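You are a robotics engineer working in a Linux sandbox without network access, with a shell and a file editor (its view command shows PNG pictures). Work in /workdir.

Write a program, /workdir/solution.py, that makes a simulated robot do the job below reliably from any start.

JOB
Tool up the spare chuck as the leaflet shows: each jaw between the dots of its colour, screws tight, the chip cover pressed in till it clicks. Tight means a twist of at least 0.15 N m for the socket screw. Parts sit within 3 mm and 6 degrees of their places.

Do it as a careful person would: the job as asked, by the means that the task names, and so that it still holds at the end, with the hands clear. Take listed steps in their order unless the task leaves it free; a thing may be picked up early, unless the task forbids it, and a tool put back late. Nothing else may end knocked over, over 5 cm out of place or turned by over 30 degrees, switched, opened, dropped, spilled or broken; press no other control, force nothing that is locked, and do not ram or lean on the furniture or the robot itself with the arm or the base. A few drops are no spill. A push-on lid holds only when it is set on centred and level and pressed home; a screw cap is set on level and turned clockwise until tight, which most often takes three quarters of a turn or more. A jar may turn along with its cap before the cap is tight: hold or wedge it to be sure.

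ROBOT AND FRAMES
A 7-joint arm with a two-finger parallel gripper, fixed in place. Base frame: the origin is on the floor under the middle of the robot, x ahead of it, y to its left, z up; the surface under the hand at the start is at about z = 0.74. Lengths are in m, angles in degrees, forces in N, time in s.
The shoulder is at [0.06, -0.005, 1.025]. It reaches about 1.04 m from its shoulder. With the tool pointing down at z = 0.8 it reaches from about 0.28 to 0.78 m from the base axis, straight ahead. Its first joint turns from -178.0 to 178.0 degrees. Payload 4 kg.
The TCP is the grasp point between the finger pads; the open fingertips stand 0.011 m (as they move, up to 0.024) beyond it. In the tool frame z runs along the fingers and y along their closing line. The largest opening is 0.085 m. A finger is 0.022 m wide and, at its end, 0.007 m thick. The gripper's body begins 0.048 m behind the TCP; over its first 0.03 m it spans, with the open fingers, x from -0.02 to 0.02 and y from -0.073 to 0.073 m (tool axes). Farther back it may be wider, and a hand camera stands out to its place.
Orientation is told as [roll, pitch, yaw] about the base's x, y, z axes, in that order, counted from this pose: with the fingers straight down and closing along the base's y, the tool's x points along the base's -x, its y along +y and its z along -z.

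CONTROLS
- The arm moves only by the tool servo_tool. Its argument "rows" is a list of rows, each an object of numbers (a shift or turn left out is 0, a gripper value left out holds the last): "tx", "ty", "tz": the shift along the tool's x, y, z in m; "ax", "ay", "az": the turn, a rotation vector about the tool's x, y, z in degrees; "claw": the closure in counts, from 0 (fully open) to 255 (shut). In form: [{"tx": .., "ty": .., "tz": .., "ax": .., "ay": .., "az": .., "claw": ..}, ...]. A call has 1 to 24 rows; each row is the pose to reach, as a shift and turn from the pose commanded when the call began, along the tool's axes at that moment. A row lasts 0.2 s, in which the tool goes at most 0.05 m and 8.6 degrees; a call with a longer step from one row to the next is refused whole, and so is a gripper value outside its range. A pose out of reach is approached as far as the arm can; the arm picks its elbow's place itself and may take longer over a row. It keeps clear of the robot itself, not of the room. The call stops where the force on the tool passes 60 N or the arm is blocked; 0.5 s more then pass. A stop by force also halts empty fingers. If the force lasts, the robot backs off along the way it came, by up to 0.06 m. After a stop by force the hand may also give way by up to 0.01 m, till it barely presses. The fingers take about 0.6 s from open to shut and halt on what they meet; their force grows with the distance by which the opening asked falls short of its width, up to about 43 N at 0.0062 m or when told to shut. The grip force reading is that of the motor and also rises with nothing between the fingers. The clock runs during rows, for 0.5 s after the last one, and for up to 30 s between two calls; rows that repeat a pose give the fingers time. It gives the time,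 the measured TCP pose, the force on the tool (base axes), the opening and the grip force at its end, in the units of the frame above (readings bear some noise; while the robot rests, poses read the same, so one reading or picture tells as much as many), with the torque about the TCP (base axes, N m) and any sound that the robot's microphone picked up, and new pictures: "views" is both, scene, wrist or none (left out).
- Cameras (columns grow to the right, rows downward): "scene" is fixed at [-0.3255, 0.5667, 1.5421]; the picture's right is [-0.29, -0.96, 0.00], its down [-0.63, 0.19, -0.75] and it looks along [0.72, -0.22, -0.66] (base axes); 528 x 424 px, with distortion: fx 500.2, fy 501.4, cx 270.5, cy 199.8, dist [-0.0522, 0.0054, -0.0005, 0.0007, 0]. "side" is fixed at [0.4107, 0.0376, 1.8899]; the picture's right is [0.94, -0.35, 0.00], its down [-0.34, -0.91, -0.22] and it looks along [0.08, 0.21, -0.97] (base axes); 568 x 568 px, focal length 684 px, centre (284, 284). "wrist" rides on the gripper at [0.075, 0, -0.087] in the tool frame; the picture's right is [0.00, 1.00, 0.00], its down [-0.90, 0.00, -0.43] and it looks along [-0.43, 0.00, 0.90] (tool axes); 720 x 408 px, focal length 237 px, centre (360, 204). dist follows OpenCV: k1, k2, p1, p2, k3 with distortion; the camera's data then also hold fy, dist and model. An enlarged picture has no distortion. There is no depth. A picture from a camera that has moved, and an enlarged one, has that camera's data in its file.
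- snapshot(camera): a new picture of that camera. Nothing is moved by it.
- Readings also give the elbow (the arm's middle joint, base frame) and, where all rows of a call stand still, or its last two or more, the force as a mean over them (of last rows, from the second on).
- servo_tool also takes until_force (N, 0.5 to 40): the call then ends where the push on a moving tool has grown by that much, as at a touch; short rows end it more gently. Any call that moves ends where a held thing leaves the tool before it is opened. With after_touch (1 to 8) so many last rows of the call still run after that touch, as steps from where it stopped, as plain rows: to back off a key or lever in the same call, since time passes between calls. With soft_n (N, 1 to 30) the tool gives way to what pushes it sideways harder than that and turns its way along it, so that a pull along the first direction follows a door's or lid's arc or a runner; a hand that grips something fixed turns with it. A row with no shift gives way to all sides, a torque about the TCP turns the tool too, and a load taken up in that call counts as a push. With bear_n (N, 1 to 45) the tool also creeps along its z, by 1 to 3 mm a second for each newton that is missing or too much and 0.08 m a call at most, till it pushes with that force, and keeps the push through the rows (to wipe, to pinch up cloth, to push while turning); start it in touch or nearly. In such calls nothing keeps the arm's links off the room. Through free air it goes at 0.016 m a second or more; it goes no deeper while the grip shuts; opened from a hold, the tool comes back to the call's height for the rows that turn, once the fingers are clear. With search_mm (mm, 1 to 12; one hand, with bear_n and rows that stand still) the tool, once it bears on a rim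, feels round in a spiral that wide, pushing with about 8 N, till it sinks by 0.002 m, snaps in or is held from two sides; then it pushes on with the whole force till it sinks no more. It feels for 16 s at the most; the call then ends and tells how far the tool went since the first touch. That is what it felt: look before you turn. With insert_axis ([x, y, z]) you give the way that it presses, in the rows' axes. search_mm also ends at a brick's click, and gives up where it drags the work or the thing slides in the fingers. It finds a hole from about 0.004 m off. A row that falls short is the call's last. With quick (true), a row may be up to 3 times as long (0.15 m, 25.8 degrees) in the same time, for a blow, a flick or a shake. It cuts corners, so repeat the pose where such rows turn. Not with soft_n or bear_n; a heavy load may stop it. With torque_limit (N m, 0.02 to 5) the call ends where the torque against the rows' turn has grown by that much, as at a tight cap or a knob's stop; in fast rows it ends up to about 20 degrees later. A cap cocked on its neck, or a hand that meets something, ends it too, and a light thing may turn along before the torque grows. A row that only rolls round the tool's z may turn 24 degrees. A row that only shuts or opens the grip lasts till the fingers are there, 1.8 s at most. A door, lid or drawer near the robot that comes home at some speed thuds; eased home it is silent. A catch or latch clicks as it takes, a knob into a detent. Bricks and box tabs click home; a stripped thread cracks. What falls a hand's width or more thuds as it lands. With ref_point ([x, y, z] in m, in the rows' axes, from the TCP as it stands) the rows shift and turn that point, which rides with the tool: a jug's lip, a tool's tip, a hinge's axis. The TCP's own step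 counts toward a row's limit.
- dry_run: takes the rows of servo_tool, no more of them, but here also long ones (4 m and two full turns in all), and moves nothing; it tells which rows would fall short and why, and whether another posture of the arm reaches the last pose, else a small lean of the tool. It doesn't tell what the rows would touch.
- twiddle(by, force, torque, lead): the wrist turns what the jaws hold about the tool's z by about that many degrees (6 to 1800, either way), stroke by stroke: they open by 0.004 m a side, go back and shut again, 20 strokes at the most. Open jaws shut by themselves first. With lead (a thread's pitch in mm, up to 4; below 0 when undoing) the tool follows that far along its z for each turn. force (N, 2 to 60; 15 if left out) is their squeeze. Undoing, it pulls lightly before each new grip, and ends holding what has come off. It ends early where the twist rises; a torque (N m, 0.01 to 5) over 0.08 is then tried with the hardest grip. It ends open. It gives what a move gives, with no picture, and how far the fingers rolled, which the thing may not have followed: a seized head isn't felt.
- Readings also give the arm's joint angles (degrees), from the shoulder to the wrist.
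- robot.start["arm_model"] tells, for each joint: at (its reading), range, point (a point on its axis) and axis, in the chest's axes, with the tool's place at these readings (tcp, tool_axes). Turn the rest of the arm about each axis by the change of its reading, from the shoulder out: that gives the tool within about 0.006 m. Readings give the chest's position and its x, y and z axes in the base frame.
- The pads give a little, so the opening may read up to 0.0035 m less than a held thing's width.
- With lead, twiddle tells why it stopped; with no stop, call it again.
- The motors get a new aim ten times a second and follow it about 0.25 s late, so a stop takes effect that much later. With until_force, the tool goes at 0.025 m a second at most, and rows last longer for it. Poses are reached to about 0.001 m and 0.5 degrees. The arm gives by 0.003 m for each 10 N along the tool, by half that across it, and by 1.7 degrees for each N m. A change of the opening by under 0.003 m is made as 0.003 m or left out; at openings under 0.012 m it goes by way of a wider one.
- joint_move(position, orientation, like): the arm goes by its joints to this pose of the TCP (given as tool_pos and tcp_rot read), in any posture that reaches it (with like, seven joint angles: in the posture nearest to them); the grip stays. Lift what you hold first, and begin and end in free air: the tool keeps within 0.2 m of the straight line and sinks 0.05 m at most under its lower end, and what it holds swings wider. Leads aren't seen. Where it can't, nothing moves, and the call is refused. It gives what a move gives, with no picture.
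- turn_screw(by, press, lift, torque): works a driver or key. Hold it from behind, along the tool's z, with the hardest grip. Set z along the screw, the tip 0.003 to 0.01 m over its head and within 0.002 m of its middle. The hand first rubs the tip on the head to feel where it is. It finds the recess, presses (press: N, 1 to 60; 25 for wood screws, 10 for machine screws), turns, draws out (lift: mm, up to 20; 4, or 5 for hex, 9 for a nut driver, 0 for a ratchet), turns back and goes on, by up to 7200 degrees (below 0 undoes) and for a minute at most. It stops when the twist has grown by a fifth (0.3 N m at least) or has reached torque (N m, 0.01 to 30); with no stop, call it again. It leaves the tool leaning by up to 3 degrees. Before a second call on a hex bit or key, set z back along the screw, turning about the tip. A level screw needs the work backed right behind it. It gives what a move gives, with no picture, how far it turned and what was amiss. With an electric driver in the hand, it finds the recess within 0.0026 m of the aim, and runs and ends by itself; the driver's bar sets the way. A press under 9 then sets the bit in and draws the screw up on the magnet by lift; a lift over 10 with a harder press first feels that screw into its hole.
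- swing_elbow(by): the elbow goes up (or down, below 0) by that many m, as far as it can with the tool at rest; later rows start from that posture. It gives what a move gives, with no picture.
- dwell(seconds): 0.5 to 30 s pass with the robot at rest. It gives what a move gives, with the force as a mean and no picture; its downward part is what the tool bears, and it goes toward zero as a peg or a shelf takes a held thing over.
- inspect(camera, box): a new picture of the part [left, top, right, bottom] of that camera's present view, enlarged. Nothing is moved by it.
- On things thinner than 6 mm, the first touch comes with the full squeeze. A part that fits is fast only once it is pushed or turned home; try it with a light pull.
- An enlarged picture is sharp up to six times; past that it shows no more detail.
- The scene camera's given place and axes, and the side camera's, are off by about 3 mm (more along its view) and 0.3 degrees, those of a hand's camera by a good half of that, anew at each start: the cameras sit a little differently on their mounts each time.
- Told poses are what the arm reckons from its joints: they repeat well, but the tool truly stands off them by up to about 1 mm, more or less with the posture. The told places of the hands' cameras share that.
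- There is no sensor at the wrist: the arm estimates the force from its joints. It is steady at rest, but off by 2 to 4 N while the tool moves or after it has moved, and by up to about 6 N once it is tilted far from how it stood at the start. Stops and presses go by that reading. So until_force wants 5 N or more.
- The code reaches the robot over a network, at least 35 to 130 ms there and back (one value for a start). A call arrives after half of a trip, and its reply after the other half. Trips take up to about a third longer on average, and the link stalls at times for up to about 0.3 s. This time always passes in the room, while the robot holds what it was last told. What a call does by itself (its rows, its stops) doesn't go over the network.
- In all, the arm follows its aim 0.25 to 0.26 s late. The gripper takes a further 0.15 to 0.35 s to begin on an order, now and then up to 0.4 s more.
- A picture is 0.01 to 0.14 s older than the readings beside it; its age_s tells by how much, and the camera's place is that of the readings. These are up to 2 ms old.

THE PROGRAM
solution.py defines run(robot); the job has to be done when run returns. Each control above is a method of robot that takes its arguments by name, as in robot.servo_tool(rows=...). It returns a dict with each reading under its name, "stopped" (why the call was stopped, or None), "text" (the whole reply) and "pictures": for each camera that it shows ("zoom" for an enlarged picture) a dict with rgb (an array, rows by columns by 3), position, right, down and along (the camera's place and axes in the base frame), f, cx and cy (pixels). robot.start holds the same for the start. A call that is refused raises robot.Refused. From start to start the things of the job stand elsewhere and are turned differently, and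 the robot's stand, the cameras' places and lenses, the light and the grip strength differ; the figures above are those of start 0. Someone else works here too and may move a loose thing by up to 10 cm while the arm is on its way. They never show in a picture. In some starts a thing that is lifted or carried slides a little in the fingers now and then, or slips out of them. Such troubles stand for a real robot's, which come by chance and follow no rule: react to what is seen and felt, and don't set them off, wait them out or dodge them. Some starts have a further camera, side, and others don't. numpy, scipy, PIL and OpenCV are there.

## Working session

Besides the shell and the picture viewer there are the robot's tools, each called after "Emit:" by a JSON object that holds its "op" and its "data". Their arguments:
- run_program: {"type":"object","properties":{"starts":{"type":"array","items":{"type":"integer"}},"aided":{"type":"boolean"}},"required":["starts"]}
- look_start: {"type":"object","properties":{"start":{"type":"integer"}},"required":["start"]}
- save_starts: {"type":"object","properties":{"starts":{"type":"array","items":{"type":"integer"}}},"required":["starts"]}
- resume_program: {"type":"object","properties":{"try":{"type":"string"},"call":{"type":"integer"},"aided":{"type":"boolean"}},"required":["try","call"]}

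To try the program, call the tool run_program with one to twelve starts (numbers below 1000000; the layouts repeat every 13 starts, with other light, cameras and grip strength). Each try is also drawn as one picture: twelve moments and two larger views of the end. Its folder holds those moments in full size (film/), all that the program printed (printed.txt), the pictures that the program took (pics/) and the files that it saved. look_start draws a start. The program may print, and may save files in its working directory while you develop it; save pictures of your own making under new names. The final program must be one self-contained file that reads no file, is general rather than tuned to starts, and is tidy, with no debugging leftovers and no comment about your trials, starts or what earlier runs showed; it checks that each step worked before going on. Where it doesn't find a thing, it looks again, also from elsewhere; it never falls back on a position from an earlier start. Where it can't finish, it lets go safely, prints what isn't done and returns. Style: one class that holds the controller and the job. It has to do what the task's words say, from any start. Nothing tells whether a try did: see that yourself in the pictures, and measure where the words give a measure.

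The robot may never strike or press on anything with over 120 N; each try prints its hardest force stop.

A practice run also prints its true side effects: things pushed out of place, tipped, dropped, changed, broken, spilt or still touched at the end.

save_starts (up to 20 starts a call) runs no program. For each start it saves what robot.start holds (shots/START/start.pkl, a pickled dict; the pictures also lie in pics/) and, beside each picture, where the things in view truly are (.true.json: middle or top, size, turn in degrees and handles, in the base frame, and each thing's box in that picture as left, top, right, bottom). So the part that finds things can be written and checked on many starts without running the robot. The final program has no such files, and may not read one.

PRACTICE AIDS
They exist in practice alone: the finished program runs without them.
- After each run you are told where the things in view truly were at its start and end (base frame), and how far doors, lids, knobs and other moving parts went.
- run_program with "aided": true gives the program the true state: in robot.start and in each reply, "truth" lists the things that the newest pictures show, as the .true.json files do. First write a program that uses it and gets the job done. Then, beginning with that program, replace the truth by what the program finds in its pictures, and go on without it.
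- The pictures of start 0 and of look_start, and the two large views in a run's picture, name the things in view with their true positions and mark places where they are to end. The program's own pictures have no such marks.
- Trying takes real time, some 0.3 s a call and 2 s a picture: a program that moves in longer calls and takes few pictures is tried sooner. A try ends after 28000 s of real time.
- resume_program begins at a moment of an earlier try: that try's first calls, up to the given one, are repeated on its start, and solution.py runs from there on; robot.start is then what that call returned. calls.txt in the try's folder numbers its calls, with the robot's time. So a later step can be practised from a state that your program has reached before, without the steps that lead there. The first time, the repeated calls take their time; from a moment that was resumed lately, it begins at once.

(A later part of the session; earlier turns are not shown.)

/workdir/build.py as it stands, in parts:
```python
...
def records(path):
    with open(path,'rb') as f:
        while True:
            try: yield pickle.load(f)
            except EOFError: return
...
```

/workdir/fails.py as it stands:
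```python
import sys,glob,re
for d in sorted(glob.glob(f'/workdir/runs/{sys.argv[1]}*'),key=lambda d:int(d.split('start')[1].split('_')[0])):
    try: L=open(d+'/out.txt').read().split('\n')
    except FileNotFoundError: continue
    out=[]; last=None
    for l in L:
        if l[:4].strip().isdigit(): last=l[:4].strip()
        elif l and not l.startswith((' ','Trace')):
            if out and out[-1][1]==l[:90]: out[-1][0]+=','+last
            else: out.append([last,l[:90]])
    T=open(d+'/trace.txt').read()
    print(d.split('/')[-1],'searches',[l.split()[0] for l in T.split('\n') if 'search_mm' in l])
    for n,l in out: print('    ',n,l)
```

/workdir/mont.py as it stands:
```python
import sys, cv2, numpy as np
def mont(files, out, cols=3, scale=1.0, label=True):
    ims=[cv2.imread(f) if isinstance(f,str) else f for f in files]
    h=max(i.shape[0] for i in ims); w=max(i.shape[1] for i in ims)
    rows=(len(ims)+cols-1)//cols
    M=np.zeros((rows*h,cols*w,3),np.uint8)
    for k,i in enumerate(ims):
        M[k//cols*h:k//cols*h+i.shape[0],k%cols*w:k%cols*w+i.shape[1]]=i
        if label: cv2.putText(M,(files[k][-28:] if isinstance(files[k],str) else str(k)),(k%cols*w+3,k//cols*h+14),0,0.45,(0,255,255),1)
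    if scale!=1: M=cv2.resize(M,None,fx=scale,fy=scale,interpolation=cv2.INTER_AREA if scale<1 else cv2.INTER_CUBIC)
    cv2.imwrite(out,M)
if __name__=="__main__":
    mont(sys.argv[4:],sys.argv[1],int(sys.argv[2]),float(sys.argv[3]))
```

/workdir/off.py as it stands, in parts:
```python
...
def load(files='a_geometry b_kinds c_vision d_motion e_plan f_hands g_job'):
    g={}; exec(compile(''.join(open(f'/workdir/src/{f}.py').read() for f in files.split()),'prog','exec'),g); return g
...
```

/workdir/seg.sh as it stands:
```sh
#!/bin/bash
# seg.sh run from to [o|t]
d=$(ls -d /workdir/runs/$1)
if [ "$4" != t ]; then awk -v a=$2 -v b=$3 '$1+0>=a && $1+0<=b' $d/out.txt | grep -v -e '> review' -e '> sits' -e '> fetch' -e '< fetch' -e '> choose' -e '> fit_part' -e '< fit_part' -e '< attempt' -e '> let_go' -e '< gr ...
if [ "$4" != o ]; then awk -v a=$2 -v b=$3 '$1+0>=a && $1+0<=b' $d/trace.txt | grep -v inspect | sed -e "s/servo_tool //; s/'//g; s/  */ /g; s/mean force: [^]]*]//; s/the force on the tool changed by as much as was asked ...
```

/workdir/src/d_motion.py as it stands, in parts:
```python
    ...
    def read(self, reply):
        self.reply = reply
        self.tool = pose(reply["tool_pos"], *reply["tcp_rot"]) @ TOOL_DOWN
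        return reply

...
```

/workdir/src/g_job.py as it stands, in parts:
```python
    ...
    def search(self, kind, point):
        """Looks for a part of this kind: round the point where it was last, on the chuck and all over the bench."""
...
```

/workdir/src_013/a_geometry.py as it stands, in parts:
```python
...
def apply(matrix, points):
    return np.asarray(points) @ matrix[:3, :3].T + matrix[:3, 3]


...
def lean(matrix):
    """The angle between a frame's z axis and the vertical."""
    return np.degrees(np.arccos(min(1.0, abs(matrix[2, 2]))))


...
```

```bash
cd /workdir && python3 fails.py 017 | cut -c1-200; cat > sh1.py <<'EOF'
import re,glob,collections
D=collections.defaultdict(list)
for d in sorted(glob.glob('runs/017_start*')):
    L=open(d+'/out.txt').read().split('\n')
    for i,l in enumerate(L):
        m=re.search(r'> shows (.*?) \[',l)
        if m:
            name=m.group(1); share=col=None; mm=None;res=None
            for k in L[i+1:i+5]:
                a=re.search(r'fit shows \w+ share ([\d.]+) mm (\[.*?\])',k)
                if a: share=float(a.group(1)); mm=a.group(2)
                a=re.search(r'colour ([\d.]+)',k)
                if a: col=float(a.group(1))
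                a=re.search(r'< shows (\w+)',k)
                if a: res=a.group(1); break
            D[name.split(' (')[0]].append((d[-7:],l.split()[0],name,l.count('view'),share,col,mm,res))
for k,v in D.items():
    print(k,len(v))
    ok=[x for x in v if x[-1]=='True']
    import numpy as np
    print('  ok share',np.percentile([x[4] for x in ok],[0,5,50]),'col',np.percentile([x[5] for x in ok],[0,5,50]))
    bad=[x for x in v if x[-1]!='True']
    seen=set()
    for x in bad:
        key=(x[0],x[2],x[3],round(x[4] or 0,1),round(x[5] or 0,1))
        if key in seen: continue
        seen.add(key); print('   ',x)
EOF
python3 sh1.py
```

```text
017_start0 searches ['47', '138']
     64 jaw key (red): it slipped out of the fingers
     647 stop post (blue): it does not sit in its place
     745,819,893,967,1041,1115,1189,1263 stop post (blue): it was not found
     1263 Not done: stop post (blue)
     1263 END 1264 2042.2
017_start2 searches ['391']
     646 stop post (blue): the arm did not arrive: stopped in row 4: the arm was blocked (arm near 
     723 stop post (blue): it was not found
     797,870 stop post (blue): the arm did not arrive: stopped in row 4: the arm was blocked (arm near 
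     947,1025,1103,1180,1258 stop post (blue): it was not found
     1258 Not done: stop post (blue)
     1258 END 1259 2099.6
017_start3 searches ['76', '131', '215']
     87 jaw key (yellow): it is no longer where it was
     544 The chuck is tooled up.
     544 END 545 1019.4
017_start4 searches ['111', '173']
     38 chip cover: it is no longer where it was
     57 chip cover: it slipped out of the fingers
     146 jaw key (blue): it slipped out of the fingers
     635 screw (blue): the screw does not take the twist
     772 The chuck is tooled up.
     772 END 773 1382.3
017_start5 searches ['48', '96']
     568 The chuck is tooled up.
     568 END 569 1096.7
017_start6 searches ['92']
     607,758 screw (blue): the screw does not take the twist
     1113,1188,1262,1336,1411,1485,1559,1634,1708 stop post (blue): it was not found
     1708 Not done: stop post (blue)
     1708 END 1709 2688.1
017_start7 searches ['48']
     570 stop post (blue): it does not sit in its place
     661,733,806,878,951,1023,1095,1167 stop post (blue): it was not found
     1167 Not done: stop post (blue)
     1167 END 1168 1880.3
017_start8 searches ['72']
     80 jaw key (red): it does not sit in its place
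     183 jaw (blue): it slipped out of the fingers
     436,458,468,478,486,494,504,512,520 screw (blue): it cannot be taken as it lies
     520 Not done: screw (blue), stop post (yellow), stop post (red), stop post (blue)
     520 END 521 1036.6
017_start9 searches []
     487 stop post (blue): it does not sit in its place
     581,655,729,803,877,952,1026,1101 stop post (blue): it was not found
     1101 Not done: stop post (blue)
     1101 END 1102 1828.8
017_start10 searches ['136', '539']
     81 jaw key (yellow): it slipped out of the fingers
     372 screw (red): the screw does not take the twist
     549 screw (blue): it does not sit in its place
     642,714,787,859,932,1004,1077,1149 screw (blue): it was not found
     1149 Not done: screw (blue), stop post (yellow), stop post (red), stop post (blue)
     1149 END 1150 1881.5
017_start11 searches ['75']
     156 jaw (yellow): it slipped out of the fingers
     380 screw (blue): it slipped out of the fingers
     566 The chuck is tooled up.
     566 END 567 1094.9
017_start12 searches ['948', '951']
     80 jaw key (yellow): it is no longer where it was
     97 jaw key (yellow): it slipped out of the fingers
     177 jaw (yellow): it slipped out of the fingers
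     402 screw (red): the screw does not take the twist
     667,817 screw (yellow): the screw does not take the twist
     959 screw (blue): it does not sit in its place
     1096 stop post (yellow): it slipped out of the fingers
     1210 The chuck is tooled up.
     1210 END 1211 2056.1
chip cover 35
  ok share [0.46 0.5  0.54] col [1. 1. 1.]
jaw key 45
  ok share [0.28   0.4285 0.64  ] col [0.77   0.7785 0.955 ]
    ('_start0', '81', 'jaw key (red)', 6, 0.27, 0.0, '[-1.09 -1.3  -0.  ]', 'False')
    ('start11', '79', 'jaw key (red)', 1, 0.22, None, '[ 0.72 -1.84  0.  ]', 'False')
    ('start11', '81', 'jaw key (red)', 1, 0.35, None, '[ 0.83 -1.75 -0.  ]', 'False')
    ('_start3', '104', 'jaw key (yellow)', 6, 0.36, 0.12, '[-0.39  1.43 -0.  ]', 'False')
    ('_start8', '76', 'jaw key (red)', 1, 0.9, 0.01, '[-0.06  0.14 -0.  ]', 'False')
    ('_start8', '78', 'jaw key (red)', 1, 0.86, 0.57, '[-0.24 -0.1  -0.  ]', 'False')
    ('_start8', '80', 'jaw key (red)', 1, 0.84, 0.28, '[0.13 0.09 0.  ]', 'False')
jaw 96
  ok share [0.3    0.3975 0.5   ] col [0.94 0.99 1.  ]
screw 128
  ok share [0.28 0.38 0.5 ] col [0.73 0.75 0.83]
    ('start10', '545', 'screw (blue)', 1, 0.22, None, '[ 1.85  0.35 -0.  ]', 'False')
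    ('start10', '549', 'screw (blue)', 1, 0.11, None, '[ 0.55 -1.98 -0.  ]', 'False')
    ('start10', '563', 'screw (blue)', 6, 0.15, None, '[-0.36  0.43 -0.  ]', 'False')
    ('start12', '955', 'screw (blue)', 1, 0.08, None, '[-2.22  1.29 -0.  ]', 'False')
    ('start12', '957', 'screw (blue)', 1, 0.24, None, '[-2.23 -0.63 -0.  ]', 'False')
    ('start12', '974', 'screw (blue)', 6, 0.15, None, '[-1.43  0.13  0.  ]', 'False')
    ('_start8', '451', 'screw (blue)', 6, 0.08, None, '[-0.34  1.27 -0.  ]', 'False')
stop post 96
  ok share [0.37  0.421 0.595] col [0.6  0.6  0.62]
    ('_start0', '598', 'stop post (yellow)', 1, 0.82, 0.59, '[ 0.24 -0.28 -0.  ]', 'False')
    ('_start0', '642', 'stop post (blue)', 1, 0.64, 0.6, '[ 0.51 -0.24 -0.  ]', 'False')
    ('_start0', '644', 'stop post (blue)', 1, 0.76, 0.6, '[ 0.06  0.46 -0.  ]', 'False')
    ('_start0', '647', 'stop post (blue)', 1, 0.67, 0.59, '[ 0.15 -0.49 -0.  ]', 'False')
    ('_start0', '662', 'stop post (blue)', 6, 0.57, 0.53, '[ 0.13  0.01 -0.  ]', 'False')
    ('start11', '492', 'stop post (yellow)', 1, 0.62, 0.59, '[ 0.22 -0.24 -0.  ]', 'False')
    ('start12', '1197', 'stop post (red)', 6, 0.54, 0.59, '[ 0.1  -0.24 -0.  ]', 'False')
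    ('start12', '1199', 'stop post (red)', 1, 0.51, 0.59, '[-0.31 -0.02  0.  ]', 'False')
    ('start12', '1203', 'stop post (red)', 1, 0.58, 0.56, '[-0.27 -0.21 -0.  ]', 'False')
    ('start12', '1207', 'stop post (blue)', 6, 0.52, 0.58, '[ 0.1   0.14 -0.  ]', 'False')
    ('_start2', '549', 'stop post (red)', 6, 0.49, 0.6, '[-0.23 -0.3  -0.  ]', 'False')
    ('_start2', '552', 'stop post (red)', 1, 0.52, 0.57, '[-0.5 -0.1 -0. ]', 'False')
    ('_start2', '559', 'stop post (blue)', 6, 0.52, 0.59, '[-0.02 -0.11 -0.  ]', 'False')
    ('_start2', '562', 'stop post (blue)', 1, 0.59, 0.6, '[-0.68  0.35 -0.  ]', 'False')
    ('_start3', '509', 'stop post (red)', 1, 0.77, 0.58, '[ 0.25 -0.3  -0.  ]', 'False')
    ('_start4', '768', 'stop post (red)', 6, 0.44, 0.6, '[-0.35  0.08  0.  ]', 'False')
    ('_start4', '770', 'stop post (blue)', 6, 0.44, 0.57, '[-0.09  0.19  0.  ]', 'False')
    ('_start5', '555', 'stop post (red)', 6, 0.57, 0.6, '[ 0.16 -0.15 -0.  ]', 'False')
    ('_start5', '557', 'stop post (red)', 1, 0.67, 0.58, '[-0.34  0.22 -0.  ]', 'False')
    ('_start5', '565', 'stop post (blue)', 6, 0.68, 0.6, '[ 0.09  0.12 -0.  ]', 'False')
    ('_start6', '957', 'stop post (red)', 1, 0.49, 0.58, '[-0.23 -0.87  0.  ]', 'False')
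    ('_start6', '1011', 'stop post (yellow)', 6, 0.43, 0.59, '[-0.09  0.07  0.  ]', 'False')
    ('_start6', '1014', 'stop post (yellow)', 1, 0.52, 0.6, '[-0.37  0.1   0.  ]', 'False')
    ('_start6', '1021', 'stop post (red)', 6, 0.44, 0.59, '[-0.02 -0.2   0.  ]', 'False')
    ('_start6', '1024', 'stop post (blue)', 6, 0.41, 0.57, '[0.25 0.07 0.  ]', 'False')
    ('_start6', '1026', 'stop post (blue)', 1, 0.51, 0.6, '[0.23 0.16 0.  ]', 'False')
    ('_start6', '1031', 'stop post (blue)', 1, 0.6, 0.59, '[ 0.26 -0.01  0.  ]', 'False')
    ('_start7', '523', 'stop post (yellow)', 1, 0.66, 0.59, '[ 0.02 -0.67 -0.  ]', 'False')
    ('_start7', '565', 'stop post (blue)', 1, 0.62, 0.59, '[ 0.19 -0.06 -0.  ]', 'False')
    ('_start7', '570', 'stop post (blue)', 1, 0.52, 0.59, '[-0.01 -0.35 -0.  ]', 'False')
    ('_start7', '583', 'stop post (blue)', 6, 0.55, 0.58, '[-0.02  0.02 -0.  ]', 'False')
    ('_start9', '483', 'stop post (blue)', 1, 0.39, 0.6, '[ 0.59 -0.3   0.  ]', 'False')
    ('_start9', '485', 'stop post (blue)', 1, 0.47, 0.58, '[ 0.21 -0.1   0.  ]', 'False')
    ('_start9', '501', 'stop post (blue)', 6, 0.36, 0.6, '[-0.12 -0.02 -0.  ]', 'False')
```

```bash
cd /workdir && ls runs/017_start0/ov | grep -E "^064|^066" ; ls runs/017_start8/ov | grep -E "^007|^008|^009"; python3 mont.py /tmp/m.png 3 0.6 runs/017_start0/ov/0642_shows* runs/017_start0/ov/0644_shows* runs/017_start0/ov/0647_shows* runs/017_start8/ov/0076_shows* runs/017_start8/ov/0078_shows* runs/017_start8/ov/0080_shows*
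```

```text
0642_shows_POST.jpg
0644_shows_POST.jpg
0647_shows_POST.jpg
0665_detect.jpg
0668_detect.jpg
0070_measure_hold_KEY.jpg
0076_shows_KEY.jpg
0078_shows_KEY.jpg
0080_shows_KEY.jpg
0083_shows_COVER.jpg
0083_shows_KEY.jpg
0095_shows_KEY.jpg
0097_detect.jpg
```

View /tmp/m.png

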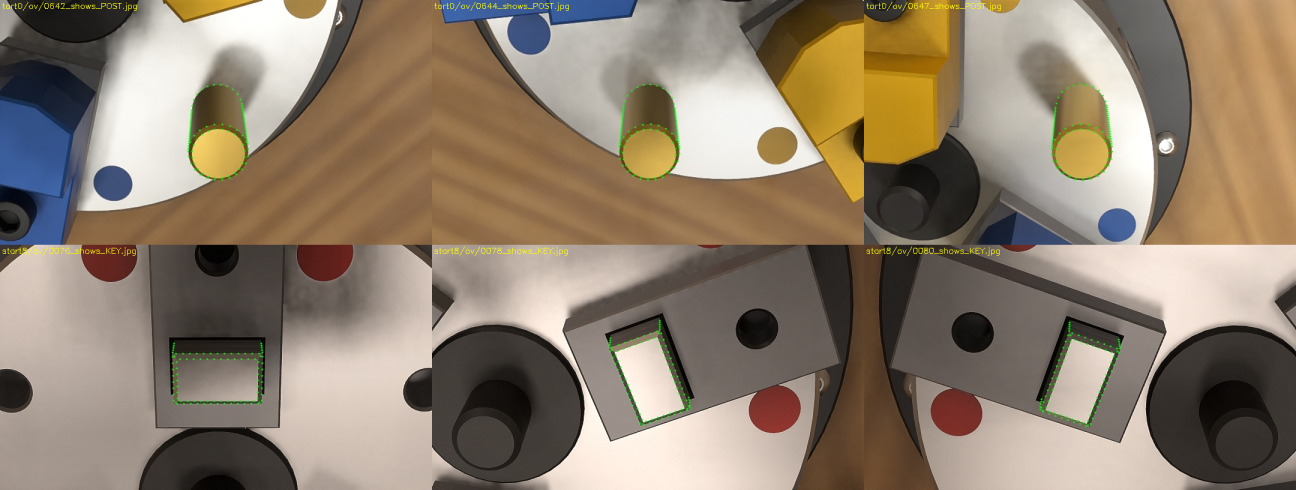

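```bash
cd /workdir && W=220 ./seg.sh 017_start10 515 552; echo ------; W=220 ./seg.sh 017_start12 925 962
```

```text
 515 927.0 > shows screw (yellow) [view]
 515 927.0 fit shows SCREW share 0.37 mm [-0.16 -0.24 -0. ] deg [ 0. 0. -0.01]
 515 927.0 colour 0.86
 515 927.0 < shows True cpu 0.0
 515 927.0 < sits True cpu 0.1
 515 927.0 > do screw (blue)
 515 927.0 < choose plan(screw@[0.5266 0.1235 0.7461]/l83/s1.02 cost 94 tilt 42 open 0.026 tool <[0.5139 0.1016 0.7671] [-180. 42. -120.2]>) cpu 0.4
 517 930.5 < review [screw@[0.5251 0.121 0.7461]/l83/s1.32] cpu 0.2
 520 937.4 < review [screw@[0.5261 0.1225 0.7461]/l83/s1.14] cpu 0.2
 520 937.4 > grip plan(screw@[0.5261 0.1225 0.7461]/l83/s1.14 cost 156 tilt 22 open 0.026 tool <[0.5334 0.1378 0.7683] [-180. -22. -115.5]>)
 523 941.6 fit grip SCREW share 0.23 mm [-0.07 -0.38 -0. ] deg [-0. -0. 0.66]
 523 941.6 colour 0.90
 526 946.5 > insert <[0.5797 0.2363 0.82 ] [ 0. 0. 120.]>
 530 954.0 fit measure_hold SCREW share 0.20 mm [-0.03 0.07 0.03] deg [-0.02 -0.08 0.04]
 530 954.0 fit measure_hold SCREW share 0.15 mm [-1.87 0.01 -1.39] deg [ 0. 1.29 -0.01]
 530 954.0 fit measure_hold SCREW share 0.18 mm [2.34 0.07 1.58] deg [-0.04 -1.12 0.06]
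 530 954.0 fit measure_hold SCREW share 0.19 mm [1.07 0.08 0.61] deg [-0.03 -0.28 0.05]
 531 954.0 fit measure_seat CHUCK share 0.47 mm [ 0.32 -0.13 -0.06] deg [0. 0. 0.01]
 536 958.8 fit measure_hold SCREW share 0.13 mm [ 0.21 -0.02 0.02] deg [ 0.01 -0.24 -0.01]
 536 958.8 fit measure_hold SCREW share 0.19 mm [-1.83 -0.04 -1.32] deg [ 0.01 0.75 -0.01]
 536 958.8 fit measure_hold SCREW share 0.22 mm [2.22 0.05 1.34] deg [-0.01 -0.95 0.01]
 536 958.8 fit measure_hold SCREW share 0.42 mm [0.41 0.03 0.33] deg [-0.01 -0.74 0.01]
 538 960.3 fit measure_hold SCREW share 0.34 mm [ 0.02 -0.04 0. ] deg [ 0.01 -0.08 -0.02]
 538 960.3 fit measure_hold SCREW share 0.37 mm [-1.85 0.02 -1.24] deg [-0.02 0.72 0.03]
 538 960.3 fit measure_hold SCREW share 0.26 mm [2.3 0.07 1.27] deg [-0. -1.37 0. ]
 538 960.3 fit measure_hold SCREW share 0.24 mm [0.8 0.04 0.39] deg [-0. -0.4 0. ]
 540 976.8 fit measure_hold SCREW share 0.20 mm [-0.46 0. -0.05] deg [-0. 0.19 0. ]
 540 976.8 fit measure_hold SCREW share 0.25 mm [ 1.76 -0.02 1.11] deg [-0. -0.91 0. ]
 540 976.8 fit measure_hold SCREW share 0.12 mm [ 0.57 -0.01 0.34] deg [-0.01 -0.07 0.01]
 540 976.8 fit measure_hold SCREW share 0.26 mm [0.19 0.01 0.07] deg [ 0. 0.09 -0. ]
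 543 981.6 < let_go screw@[0.526 0.1221 0.7461]/l83/s1.14 cpu 0.0
 545 985.5 > shows screw (blue) [view]
 545 985.5 fit shows SCREW share 0.22 mm [ 1.85 0.35 -0. ] deg [ 0. 0. -0.]
 545 985.5 < shows False cpu 0.0
 547 988.4 > shows screw (blue) [view]
 547 988.4 fit shows SCREW share 0.23 mm [ 0.67 1.07 -0. ] deg [0. 0. 0.]
 547 988.4 < shows False cpu 0.0
 549 993.2 > shows screw (blue) [view]
 549 993.2 fit shows SCREW share 0.11 mm [ 0.55 -1.98 -0. ] deg [ 0. 0. -0.01]
 549 993.2 < shows False cpu 0.0
 549 993.2 < sits False cpu 0.5
 549 993.2 ! FAIL do RuntimeError('it does not sit in its place')
 549 993.2 > recover
 550 994.7 > audit
516 {rows: 12} t 930.5 [0.4869 0.0557 0.8274] [ 0.2 -42.2 59.6] F [1.0, 0.2, -1.2] Tz -0.11 op 0.0264 g 0.0 q [-40 41 -27 125 -71 26 -32]
518 swing_elbow {by: 0.3} t 933.1 [0.4869 0.0557 0.8274] [ 0.2 -42.2 59.7] F [0.1, 1.1, -1.2] Tz -0.1 op 0.0264 g 0.1 out of reach, approached as far as the arm can: row 1 q [-24 38 -4 126 -80 40 -25]
519 {rows: 18} t 937.4 [0.545 0.1639 0.842 ] [ 0.1 22.2 65.3] F [1.3, 0.1, 2.2] Tz 0.03 op 0.0264 g 0.0 q [ 39 53 26 70 -5 76 -133]
521 {rows: 2} t 939.3 [0.5443 0.1596 0.8288] [-0.4 21.9 64.6] F [1.7, -0.6, 1.8] Tz -0.07 op 0.0264 g 0.1 q [ 39 53 26 72 -6 74 -133]
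522 {rows: 9, until_force: 12} t 941.6 [0.5378 0.1474 0.7959] [ 0.1 22.2 64.8] F [2.0, 1.9, 2.0] Tz 0.07 op 0.0264 g 0.1 q [ 39 55 26 75 -6 69 -132]
524 {rows: 7, until_force: 12} t 943.8 [0.5337 0.1377 0.7682] [ 0.1 22.1 64.8] F [2.5, 1.0, 2.4] Tz -0.11 op 0.0264 g 0.0 q [ 38 57 26 78 -7 65 -132]
525 {rows: 1} t 945.0 [0.5338 0.1377 0.7682] [ 0.1 22.1 64.8] F [2.5, 0.9, 2.5] Tz -0.13 op 0.0127 g 28.6  q [ 38 57 26 78 -7 65 -132]
526 {rows: 4} t 946.5 [0.5333 0.1378 0.803 ] [ 0.1 22.1 64.8] F [1.1, 0.9, 1.1] Tz 0.01 op 0.0127 g 28.8 q [ 39 54 26 77 -6 68 -132]
527 swing_elbow {by: 0.3} t 947.6 [0.5331 0.1379 0.8027] [ 0.1 22.1 64.8] F [0.5, 0.6, 1.1] Tz 0.01 op 0.0127 g 28.5 out of reach, approached as far as the arm can: row 1 q [ 36 53 21 77 -1 68 -135]
528 {rows: 21} t 952.6 [0.5295 0.22 0.8933] [ 0.1 -61.2 120.2] F [1.0, 4.9, -0.6] Tz 0.22 op 0.0127 g 29.0 q [-11 61 -20 69 -35 86 -50]
529 {rows: 4} t 954.0 [0.589 0.219 0.8935] [ 0.1 -61.2 119.9] F [0.8, 5.2, -1.1] Tz 0.35 op 0.0127 g 29.1 q [ -8 68 -19 51 -35 94 -56]
532 {rows: 2} t 955.4 [0.5896 0.2213 0.8833] [ -0.9 -60.8 120.9] F [1.1, 2.4, -1.3] Tz 0.19 op 0.0127 g 28.9 q [ -8 69 -19 51 -35 93 -55]
533 {rows: 2} t 956.4 [0.5894 0.2187 0.8805] [ -0.8 -60.8 120.8] F [1.9, 4.5, -1.0] Tz 0.37 op 0.0127 g 28.9 q [ -8 69 -18 51 -35 93 -55]
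534 {rows: 2} t 957.4 [0.5895 0.2195 0.8775] [ -0.8 -60.9 120.8] F [1.3, 3.7, -2.1] Tz 0.27 op 0.0127 g 28.9 q [ -8 70 -18 51 -35 93 -55]
535 {rows: 7, until_force: 8} t 958.8 [0.5892 0.2191 0.8728] [ -0.8 -60.9 120.8] F [0.7, 3.4, -0.3] Tz 0.18 op 0.0127 g 28.7 STOP stopped in row 4: FORCE
537 {rows: 4, until_force: 8} t 960.3 [0.589 0.2189 0.8726] [ -1.9 -61.1 121.9] F [0.4, 3.3, -0.3] Tz 0.16 op 0.0127 g 29.2 STOP stopped in row 4: FORCE
539 {rows: 3, bear_n: 10, search_mm: 4} t 976.8 [0.5799 0.2188 0.8683] [ -3.4 -61.2 118.8] F [6.3, 5.1, 7.3] Tz 0.16 op 0.0127 g 29.1  the tool went since the first touch: [-0.009, -0.0001, -0.0041] q [-10 67 -19 61 -37 
541 {rows: 2} t 978.0 [0.5802 0.219 0.868 ] [ -3.1 -61.2 118.5] F [6.4, 5.8, 4.7] Tz 0.16 op 0.0127 g 29.1 q [-10 67 -19 61 -37 86 -51]
542 {rows: 1} t 980.2 [0.581 0.2195 0.8688] [ -4. -61.2 119. ] F [0.4, 4.7, -1.1] Tz 0.32 op 0.0187 g 0.0  q [-10 67 -19 61 -37 85 -51]
543 {rows: 4} t 981.6 [0.5777 0.2184 0.9051] [ -1.7 -61.2 117.5] F [-0.4, 5.1, -1.7] Tz 0.03 op 0.0187 g 0.0 q [-10 64 -19 60 -37 88 -54]
544 {rows: 15} t 985.5 [0.5747 0.2456 0.936 ] [ -0.2 0.1 116.4] F [0.8, 0.8, 0.7] Tz 0.0 op 0.0852 g 0.1 q [ 26 40 1 68 0 71 -89]
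546 {rows: 11} t 988.4 [0.5698 0.2353 0.9365] [ 0.2 -0.2 -174.1] F [1.9, 1.7, 1.7] Tz -0.01 op 0.0852 g 0.0  q [ 16 40 -16 70 11 72 -27]
548 {rows: 20} t 993.2 [0.5871 0.2433 0.9365] [ 0. -0.1 45.9] F [0.2, 0.2, -0.2] Tz -0.12 op 0.0852 g 0.1  q [ 33 42 17 66 -12 73 -151]
550 {rows: 4} t 994.7 [0.5867 0.2433 0.9664] [ 0. -0.2 45.9] F [1.5, 0.8, -0.6] Tz -0.09 op 0.0852 g 0.0 q [ 33 41 18 63 -12 78 -151]
551 {rows: 5} t 996.3 [0.678 0.2615 0.9102] [-0.1 0.1 50.9] F [0.6, 1.4, 0.3] Tz -0.12 op 0.0852 g 0.1  q [ 27 58 16 37 -14 86 -147]
------
 927 1519.2 < let_go screw@[0.7503 0.0824 0.745 ]/l83/s1.38 cpu 0.0
 927 1519.2 < choose plan(screw@[ 0.5767 -0.0152 0.745 ]/l83/s1.38 cost 153 tilt 22 open 0.026 tool <[ 0.5647 -0.0272 0.7672] [-180. 22. -135.]>) cpu 1.1
 930 1523.4 < review [stop post@[ 0.5012 -0.0225 0.7649]/l0/s1.61, screw@[ 0.5769 -0.0139 0.745 ]/l83/s1.36] cpu 0.4
 930 1523.4 > grip plan(screw@[ 0.5769 -0.0139 0.745 ]/l83/s1.36 cost 149 tilt 22 open 0.026 tool <[ 0.5648 -0.0258 0.7672] [-180. 22. -135.6]>)
 933 1528.1 fit grip SCREW share 0.30 mm [-0.23 0.22 0. ] deg [-0. -0. 0.12]
 933 1528.1 colour 0.99
 936 1532.7 > insert <[0.5444 0.2005 0.8189] [ 0. 0. -60.]>
 939 1540.5 fit measure_hold SCREW share 0.33 mm [-0.08 0.01 -0.02] deg [-0.01 -0.06 -0.01]
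 939 1540.5 fit measure_hold SCREW share 0.26 mm [-0.44 0.06 -0.47] deg [-0.03 -0.73 -0.05]
 939 1540.5 fit measure_hold SCREW share 0.22 mm [-0.89 0.08 -0.77] deg [-0.06 -1.19 -0.12]
 939 1540.5 fit measure_hold SCREW share 0.41 mm [-1.38 0.05 -0.85] deg [-0.08 3.21 -0.13]
 940 1540.5 fit measure_seat CHUCK share 0.43 mm [0.43 0.09 0.03] deg [0. 0. 0.01]
 945 1545.5 fit measure_hold SCREW share 0.30 mm [-0.02 0.09 -0.02] deg [-0.01 0.21 -0.02]
 945 1545.5 fit measure_hold SCREW share 0.24 mm [-0.59 -0.03 -0.55] deg [-0.01 1.04 -0.01]
 945 1545.5 fit measure_hold SCREW share 0.28 mm [-1.21 0.04 -0.83] deg [ 0. 0.51 -0. ]
 945 1545.5 fit measure_hold SCREW share 0.31 mm [-1.73 0.07 -1.02] deg [ 0.01 0.09 -0. ]
 947 1546.8 fit measure_hold SCREW share 0.43 mm [ 0.05 0.05 -0.02] deg [0.02 0.05 0.03]
 947 1546.8 fit measure_hold SCREW share 0.28 mm [-0.47 0.12 -0.57] deg [0.02 1.56 0.02]
 947 1546.8 fit measure_hold SCREW share 0.22 mm [-1.23 -0.01 -0.69] deg [-0. 0.08 -0. ]
 947 1546.8 fit measure_hold SCREW share 0.23 mm [-1.74 0.07 -1.1 ] deg [0.01 0.34 0. ]
 949 1564.2 fit measure_hold SCREW share 0.39 mm [1.72 0.08 0.17] deg [-0. -0.25 0. ]
 949 1564.2 fit measure_hold SCREW share 0.43 mm [0.62 0.03 0.39] deg [-0. 0.24 0. ]
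 949 1564.2 fit measure_hold SCREW share 0.34 mm [0.14 0.03 0.01] deg [0. 0.8 0. ]
 949 1564.2 fit measure_hold SCREW share 0.23 mm [-0.37 0.05 -0.29] deg [ 0. -0.13 0. ]
 953 1574.8 < let_go screw@[ 0.5767 -0.0137 0.745 ]/l83/s1.36 cpu 0.0
 955 1577.5 > shows screw (blue) [view]
 955 1577.5 fit shows SCREW share 0.08 mm [-2.22 1.29 -0. ] deg [ 0. 0. -0.]
 955 1577.5 < shows False cpu 0.0
 957 1580.5 > shows screw (blue) [view]
 957 1580.5 fit shows SCREW share 0.24 mm [-2.23 -0.63 -0. ] deg [ 0. 0. -0.01]
 957 1580.5 < shows False cpu 0.0
 959 1585.2 > shows screw (blue) [view]
 959 1585.2 fit shows SCREW share 0.25 mm [ 0.58 -0.11 -0. ] deg [ 0. 0. -0.]
 959 1585.2 colour 0.04
 959 1585.2 < shows False cpu 0.0
 959 1585.2 < sits False cpu 0.4
 959 1585.2 ! FAIL do RuntimeError('it does not sit in its place')
 959 1585.2 > recover
 960 1586.7 > audit
925 {rows: 4, until_force: 6} t 1516.5 [ 0.5681 -0.0241 0.7671] [-0.1 -0.9 45.1] F [-1.8, 0.0, -1.9] Tz 0.13 op 0.0132 g 27.8 q [ 13 48 26 95 -29 44 -108]
926 {rows: 1} t 1517.8 [ 0.5681 -0.0241 0.7671] [-0.1 -0.9 45.1] F [-2.1, 0.3, -1.8] Tz 0.13 op 0.0192 g 0.0  q [ 13 48 26 95 -29 44 -108]
927 {rows: 4} t 1519.2 [ 0.568 -0.0246 0.8072] [-0.1 -0.9 45.1] F [-0.2, -0.6, -0.1] Tz -0.07 op 0.0192 g 0.0 q [ 14 44 28 94 -27 49 -109]
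928 swing_elbow {by: 0.3} t 1521.3 [ 0.5679 -0.0245 0.8072] [-0.1 -0.9 45.1] F [-0.1, -1.3, -2.5] Tz 0.05 op 0.0192 g 0.1 out of reach, approached as far as the arm can: row 1 q [ 11 43 23 93 -22 47 -113]
929 {rows: 7} t 1523.4 [ 0.5432 -0.0488 0.8417] [ -0.1 -21.9 45. ] F [-0.9, 1.2, 2.2] Tz 0.07 op 0.0259 g 0.0  q [-14 33 6 109 -42 35 -82]
931 {rows: 2} t 1526.0 [ 0.5476 -0.0425 0.8271] [ 0. -21.9 44.6] F [-3.2, 2.0, 1.0] Tz -0.19 op 0.0259 g 0.0 q [-14 35 5 110 -44 33 -81]
932 {rows: 8, until_force: 12} t 1528.1 [ 0.5568 -0.0336 0.7949] [ 0.4 -22.3 44. ] F [-2.2, 1.7, -0.5] Tz -0.15 op 0.0259 g 0.0 q [-15 39 1 109 -47 28 -79]
934 {rows: 7, until_force: 12} t 1530.2 [ 0.5647 -0.0256 0.7677] [ 0.1 -21.9 44.6] F [-2.3, 2.6, 0.5] Tz -0.1 op 0.0259 g 0.1 q [-15 43 -1 109 -49 24 -77]
935 {rows: 1} t 1531.4 [ 0.5647 -0.0254 0.7676] [ 0.1 -21.9 44.6] F [-2.2, 2.6, 0.5] Tz -0.09 op 0.0127 g 27.4  q [-15 43 -1 109 -49 24 -77]
936 {rows: 4} t 1532.7 [ 0.5644 -0.0252 0.8019] [ 0.1 -21.9 44.6] F [-0.9, -1.4, 0.3] Tz -0.18 op 0.0127 g 27.7 q [-12 39 3 108 -46 29 -82]
937 {rows: 21} t 1537.7 [0.4224 0.0796 0.8855] [ 13.4 40. 111. ] F [-1.0, 0.3, -1.9] Tz 0.22 op 0.0127 g 27.0 q [ 48 38 14 103 27 68 -125]
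938 {rows: 11} t 1540.5 [0.534 0.2181 0.8898] [ -0.3 61.3 119.7] F [-3.3, -0.2, -1.8] Tz 0.37 op 0.0127 g 27.5 q [ 64 56 19 81 42 76 -132]
941 {rows: 2} t 1541.9 [0.5319 0.2233 0.8907] [ 0. 57.9 119.9] F [-0.9, -1.0, 0.1] Tz 0.1 op 0.0127 g 27.9 q [ 62 54 18 81 41 75 -131]
942 {rows: 2} t 1542.8 [0.5332 0.2222 0.8874] [ 0. 58. 119.9] F [-2.0, 1.7, 0.8] Tz 0.06 op 0.0127 g 27.8 q [ 62 55 18 81 41 74 -131]
943 {rows: 2} t 1543.8 [0.5323 0.2226 0.8854] [ 0. 57.9 119.9] F [-1.5, 0.4, -1.0] Tz 0.22 op 0.0127 g 27.8 q [ 62 55 18 81 41 74 -131]
944 {rows: 7, until_force: 8} t 1545.5 [0.5326 0.2223 0.8749] [ -0.1 57.9 119.9] F [-1.6, -1.0, 0.1] Tz 0.3 op 0.0127 g 27.3 STOP stopped in row 6: FORCE
946 {rows: 4, until_force: 8} t 1546.8 [0.5325 0.2224 0.8748] [ 0. 57.9 119.9] F [-2.3, 1.0, 2.7] Tz 0.24 op 0.0127 g 28.2 STOP stopped in row 3: FORCE
948 {rows: 3, bear_n: 10, search_mm: 4} t 1564.2 [0.5318 0.2179 0.8705] [ -0.4 58.1 120.5] F [0.9, 0.0, 9.0] Tz -0.05 op 0.0127 g 27.7  the tool went since the first touch: [-0.0006, -0.0046, -0.0042] q [ 63 56 19 83 41 
950 {rows: 2} t 1565.4 [0.5316 0.2179 0.8706] [ -0.3 58. 120.6] F [1.3, -0.1, 5.5] Tz -0.04 op 0.0127 g 28.1 q [ 63 56 19 83 41 71 -132]
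951 {rows: 3, bear_n: 10, search_mm: 4} t 1572.4 [0.5304 0.2209 0.8601] [ 0.6 58.1 121.1] F [-3.7, -0.9, 0.9] Tz 0.34 op 0.0127 g 28.1 STOP stopped in row 3: it sank and bears again, or is held from two sides; the comman
952 {rows: 1} t 1573.4 [0.5304 0.221 0.8601] [ 0.6 58.1 121.1] F [-3.6, -0.5, -0.1] Tz 0.37 op 0.0189 g 0.0  q [ 63 57 19 82 40 71 -132]
953 {rows: 4} t 1574.8 [0.5305 0.221 0.9003] [ 0.6 58.1 121.1] F [-2.4, 0.9, -1.6] Tz 0.2 op 0.0189 g 0.1 q [ 64 53 19 82 40 74 -129]
954 {rows: 11} t 1577.5 [0.5393 0.2091 0.9354] [ 0.1 -0.1 120.4] F [-3.6, 0.8, 0.5] Tz 0.03 op 0.0853 g 0.2  q [ 23 34 -1 80 1 66 -84]
956 {rows: 11} t 1580.5 [0.5352 0.1991 0.9347] [ 0. 0.1 -169.3] F [-1.0, 0.7, -1.5] Tz 0.01 op 0.0853 g 0.1  q [ 11 35 -20 81 12 66 -22]
958 {rows: 20} t 1585.2 [0.5502 0.2078 0.9362] [-0.3 0. 50.8] F [-1.9, 0.9, -0.2] Tz 0.11 op 0.0853 g 0.0  q [ 32 35 15 78 -9 67 -145]
960 {rows: 4} t 1586.7 [0.5506 0.2078 0.9661] [-0.3 0. 50.8] F [-2.1, 1.1, -1.8] Tz -0.12 op 0.0853 g 0.0 q [ 32 34 16 75 -9 72 -145]
961 {rows: 5} t 1588.2 [0.6436 0.2245 0.9083] [ 0.4 0. 48.9] F [-2.4, 1.3, -2.5] Tz 0.16 op 0.0853 g 0.0  q [ 27 50 16 55 -13 77 -145]
```

```bash
cd /workdir && ls runs/017_start10/ov | grep -E "^05[34]"; ls runs/017_start12/ov | grep -E "^09[345]"; python3 mont.py /tmp/m.png 3 0.6 runs/017_start10/ov/0530_m* runs/017_start10/ov/0536_m* runs/017_start10/ov/0540_m* runs/017_start10/ov/0545_* runs/017_start12/ov/0939_m* runs/017_start12/ov/0945_m* runs/017_start12/ov/0949_m* runs/017_start12/ov/0955_* runs/017_start12/ov/0933_*
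```

```text
0530_measure_hold_SCREW.jpg
0531_measure_seat_CHUCK.jpg
0536_measure_hold_SCREW.jpg
0538_measure_hold_SCREW.jpg
0540_measure_hold_SCREW.jpg
0545_shows_SCREW.jpg
0547_shows_SCREW.jpg
0549_shows_SCREW.jpg
0930_detect.jpg
0933_grip_SCREW.jpg
0939_measure_hold_SCREW.jpg
0940_measure_seat_CHUCK.jpg
0945_measure_hold_SCREW.jpg
0947_measure_hold_SCREW.jpg
0949_measure_hold_SCREW.jpg
0955_shows_SCREW.jpg
0957_shows_SCREW.jpg
0959_shows_SCREW.jpg
```

View /tmp/m.png

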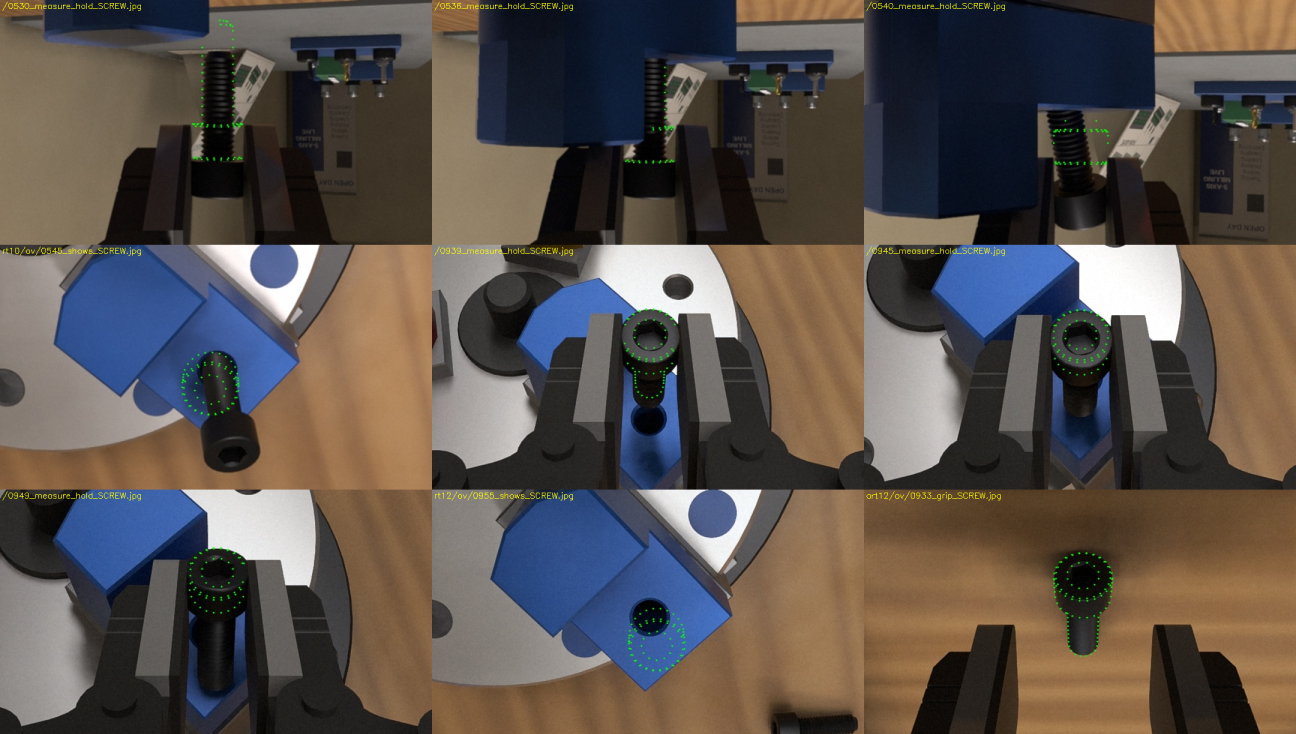

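```bash
cd /workdir && cat truth.py | head -30; python3 - <<'EOF'
import json,glob,collections
for s in range(13):
    f=sorted(glob.glob(f'shots/{s}/pics/*.true.json'))
    seen={}
    for x in f:
        d=json.load(open(x))
        L=d if isinstance(d,list) else d.get('things',d)
        for t in L:
            seen[(t['name'],tuple(round(c,3) for c in t.get('centre',t.get('top',[0,0,0]))))]=t
    out=collections.defaultdict(list)
    for (n,c),t in seen.items(): out[n].append((round(c[0],2),round(c[1],2),round(t.get('tilt',0))))
    print(s,{k:v for k,v in out.items() if 'screw' in k or 'post' in k or 'chuck' in k})
EOF
```

```text
import json,glob,sys
def truth(i):
    T={}
    for f in sorted(glob.glob(f'shots/{i}/pics/*.true.json')):
        for t in json.load(open(f))['things']:
            T[(t['name'],tuple(t['centre']))]=t
    return [T[k] for k in sorted(T)]
if __name__=="__main__":
  for i in sys.argv[1:]:
    print('==',i)
    import math
    for t in truth(i):
        print('  ',t['name'][:12],t['centre'],'r=%.2f'%math.hypot(*t['centre'][:2]),t['yaw'],t['tilt'],t['size'] if 'holder' in t['name'] or i=='0' else '', {k:v for k,v in t.items() if k not in('name','centre','yaw','tilt','size','box','foot_top_z')} or '')
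0 {'stop post': [(0.77, 0.07, 0), (0.51, 0.04, 0), (0.62, -0.01, 0)], 'socket screw': [(0.4, 0.22, 82), (0.48, 0.23, 82), (0.63, 0.06, 0)], 'chuck parts holder': [(0.61, 0.12, 0)]}
1 {'stop post': [(0.6, -0.2, 0), (0.34, -0.51, 0), (0.31, -0.3, 0)], 'socket screw': [(0.46, -0.38, 82), (0.41, -0.53, 0), (0.41, -0.58, 0)], 'chuck parts holder': [(0.44, -0.53, 0)]}
2 {'stop post': [(0.47, 0.42, 0), (0.26, 0.28, 0), (0.61, 0.18, 0)], 'socket screw': [(0.36, 0.27, 82), (0.45, 0.13, 0), (0.48, 0.09, 0)]}
3 {'stop post': [(0.69, -0.01, 0), (0.58, 0.05, 0), (0.59, -0.03, 0)], 'socket screw': [(0.45, 0.19, 82), (0.61, 0.11, 0), (0.64, 0.07, 0)]}
4 {'stop post': [(0.35, -0.15, 0), (0.35, -0.46, 0), (0.43, -0.57, 0)], 'socket screw': [(0.42, -0.35, 0), (0.42, -0.4, 0), (0.42, -0.45, 0)]}
5 {'stop post': [(0.49, 0.4, 0), (0.68, 0.33, 0), (0.7, 0.26, 0)], 'socket screw': [(0.59, 0.08, 82), (0.7, 0.02, 0), (0.72, -0.02, 0)], 'chuck parts holder': [(0.72, 0.04, 0)]}
6 {'stop post': [(0.6, -0.33, 90), (0.35, -0.5, 0), (0.61, -0.62, 0)], 'socket screw': [(0.42, -0.3, 82), (0.42, -0.45, 0), (0.43, -0.5, 0)], 'chuck parts holder': [(0.45, -0.45, 0)]}
7 {'stop post': [(0.59, 0.01, 0), (0.87, 0.18, 0), (0.57, 0.07, 0)], 'socket screw': [(0.51, 0.07, 82), (0.69, -0.09, 0), (0.73, -0.12, 0)]}
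8 {'stop post': [(0.48, -0.44, 0), (0.5, -0.53, 0), (0.53, -0.18, 0)], 'socket screw': [(0.51, -0.35, 82), (0.57, -0.45, 0), (0.57, -0.51, 0)]}
9 {'stop post': [(0.54, 0.05, 0), (0.58, 0.14, 0), (0.66, 0.17, 0)], 'socket screw': [(0.66, 0.06, 0), (0.7, 0.03, 0), (0.74, 0.0, 0)], 'chuck parts holder': [(0.71, 0.06, 0)]}
10 {'stop post': [(0.72, -0.1, 0), (0.66, 0.1, 0), (0.6, 0.01, 0)], 'socket screw': [(0.53, 0.12, 82), (0.74, -0.04, 0), (0.78, -0.07, 0)]}
11 {'stop post': [(0.54, 0.48, 0), (0.56, 0.46, 90), (0.4, 0.23, 0)], 'socket screw': [(0.46, 0.14, 82), (0.62, 0.08, 0), (0.66, 0.04, 0)]}
12 {'stop post': [(0.5, -0.02, 0), (0.73, 0.04, 0), (0.86, -0.16, 0)], 'socket screw': [(0.75, 0.08, 82), (0.7, -0.1, 0), (0.73, -0.14, 0)], 'chuck parts holder': [(0.72, -0.08, 0)]}
```

```bash
cd /workdir; ls runs; df -h /workdir | tail -1
```

```text
002_start0
003_start0
005_start0
006_start0
007_start101
007_start102
007_start103
007_start104
007_start105
007_start106
007_start107
007_start108
007_start109
007_start110
007_start111
007_start112
008_start0
009_start0
010_start0
011_start0
012_start0
013_start0
013_start1
013_start10
013_start11
013_start12
013_start2
013_start3
013_start4
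013_start5
013_start6
013_start7
013_start8
014_start1
015_start1
016_start1
017_start0
017_start10
017_start11
017_start12
017_start2
017_start3
017_start4
017_start5
017_start6
017_start7
017_start8
017_start9
018_start4
019_start4
/dev/vda        252G  5.5G   76G   7% /
```

```bash
cd /workdir && cat > h1.py <<'EOF'
from off import *
import glob
np.set_printoptions(precision=1,suppress=True,linewidth=200)
TN={'jaw key':'jaw key','screw':'socket screw','stop post':'stop post','chip cover':'chip cover'}
rows=[]
for d in sorted(glob.glob('runs/017_start*')):
    last=None; keep=[]
    for e in records(d+'/views.pkl'):
        if 'measure_hold' in e['who'] and e['state']['held']:
            keep.append(e)
            h=e['state']['held']; form=globals()[h['form']]
            at=e['tool']@h['hold']; c=apply(at,form.middle)
            T=[t for t in e['truth'] if TN.get(h['kind'],'jaw') in t['name']]
            if not T: print('no truth',d,e['n']); continue
            t=min(T,key=lambda t:norm(np.array(t['centre'])-c))
            err=(np.array(t['centre'])-c)*1000
            first=last is None or not np.allclose(last,h['at']); last=h['at']
            if first and (norm(err)>1.6 or lean(e['tool'])>25): print(d[-7:],e['n'],h['kind'],e['who'][-3],'tilt %.0f'%lean(e['tool']),'camdown' if e['tool'][2,0]<0 else 'camup','err world',err,'tool',e['tool'][:3,:3].T@err,'lean est %.1f true %.1f'%(lean(at),t['tilt']))
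    pickle.dump(keep,open('/tmp/hold_%s.pkl'%d.split('start')[1],'wb'))
EOF
OMP_NUM_THREADS=1 python3 h1.py
```

```text
_start0 155 jaw key insert tilt 0 camup err world [0.3 0.3 1.8] tool [-0.4 -0.2 -1.8] lean est 0.1 true 0.0
_start0 212 yellow jaw insert tilt 0 camup err world [-0.1 -0.1 -5. ] tool [-0.1 -0.1  5. ] lean est 0.1 true 1.0
_start0 407 screw insert tilt 41 camup err world [ 0.6 -0.2  0. ] tool [-0.2  0.6 -0.2] lean est 0.2 true 3.0
_start0 505 screw insert tilt 51 camup err world [-0.2 -0.2  0.4] tool [ 0.3  0.3 -0.3] lean est 0.4 true 1.0
start10 126 jaw key insert tilt 48 camdown err world [ 0.6 -0.3 -0.5] tool [-0.  -0.2  0.8] lean est 0.1 true 176.0
start10 530 screw insert tilt 61 camdown err world [-0.  -0.3 -0.6] tool [0.7 0.1 0.1] lean est 0.2 true 1.0
start11 401 screw insert tilt 41 camup err world [-0.2 -0.6 -2.4] tool [-1.6  0.6  1.8] lean est 0.2 true 3.0
start11 541 stop post insert tilt 58 camup err world [ 0.6  2.  -1.5] tool [-0.2  0.6  2.5] lean est 0.2 true 4.0
start12 157 red jaw insert tilt 0 camup err world [-0.   0.2 -1.6] tool [ 0.1 -0.2  1.6] lean est 0.1 true 0.0
start12 939 screw insert tilt 61 camup err world [-0.3  0.6  0.5] tool [ 0.1 -0.1 -0.8] lean est 0.3 true 1.0
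start12 1014 screw insert tilt 51 camup err world [0.3 0.7 0.8] tool [ 0.6 -0.7 -0.6] lean est 0.2 true 1.0
start12 1171 stop post insert tilt 58 camup err world [0.2 0.  0.2] tool [ 0.2  0.2 -0.1] lean est 0.2 true 1.0
_start2 65 jaw key insert tilt 0 camup err world [ 0.1 -0.4 -1.7] tool [-0.2  0.4  1.7] lean est 0.4 true 1.0
_start2 124 red jaw insert tilt 0 camup err world [ 0.7 -0.8 -1.3] tool [-0.1  1.1  1.3] lean est 0.2 true 0.0
_start2 382 screw insert tilt 41 camdown err world [ 1.  -1.8 -1. ] tool [-0.9  0.5  2. ] lean est 0.2 true 1.0
_start2 471 stop post insert tilt 0 camup err world [-0.  -1.2 -1.2] tool [-1.3 -0.   1.2] lean est 0.1 true 0.0
_start3 396 screw insert tilt 41 camup err world [ 0.2  0.5 -1.1] tool [-0.7 -0.5  0.9] lean est 0.2 true 2.0
_start4 101 jaw key insert tilt 0 camup err world [ 0.1  0.5 -2.6] tool [ 0.1 -0.5  2.6] lean est 0.4 true 1.0
_start4 164 jaw key insert tilt 0 camdown err world [ 0.6  0.3 -2.9] tool [-0.   0.6  2.9] lean est 0.1 true 0.0
_start4 208 yellow jaw insert tilt 0 camup err world [ 0.8  0.6 -1.4] tool [-0.9 -0.3  1.4] lean est 0.2 true 0.0
_start4 229 blue jaw insert tilt 0 camdown err world [ 0.5  0.2 -2.6] tool [-0.1  0.5  2.6] lean est 0.2 true 1.0
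_start5 404 screw insert tilt 61 camup err world [ 0.3 -0.1 -0.9] tool [-0.6  0.1  0.7] lean est 0.4 true 1.0
_start6 41 chip cover insert tilt 0 camdown err world [1.  1.1 1.2] tool [ 1.1  1.  -1.2] lean est 0.1 true 0.0
_start6 63 jaw key insert tilt 0 camup err world [1.9 0.7 1.1] tool [ 1.9 -0.7 -1.1] lean est 0.4 true 0.0
_start6 126 red jaw insert tilt 0 camdown err world [1.4 1.  1.5] tool [ 1.4 -1.  -1.5] lean est 0.1 true 0.0
_start6 446 screw insert tilt 51 camup err world [0.8 1.6 1. ] tool [-0.  -1.1 -1.7] lean est 0.2 true 2.0
_start6 947 stop post insert tilt 22 camup err world [0.4 1.5 1.2] tool [-1.   0.4 -1.7] lean est 0.0 true 0.0
_start6 986 stop post insert tilt 58 camup err world [ 0.7 -0.5  1.6] tool [ 1.3  0.9 -0.9] lean est 0.1 true 0.0
_start7 430 screw insert tilt 41 camup err world [ 1.9 -0.1 -0.6] tool [ 1.  -0.4  1.7] lean est 0.1 true 1.0
_start8 212 blue jaw set_down tilt 48 camup err world [-0.2 -1.1  0.4] tool [-0.4 -0.2 -1.1] lean est 0.2 true 0.0
```

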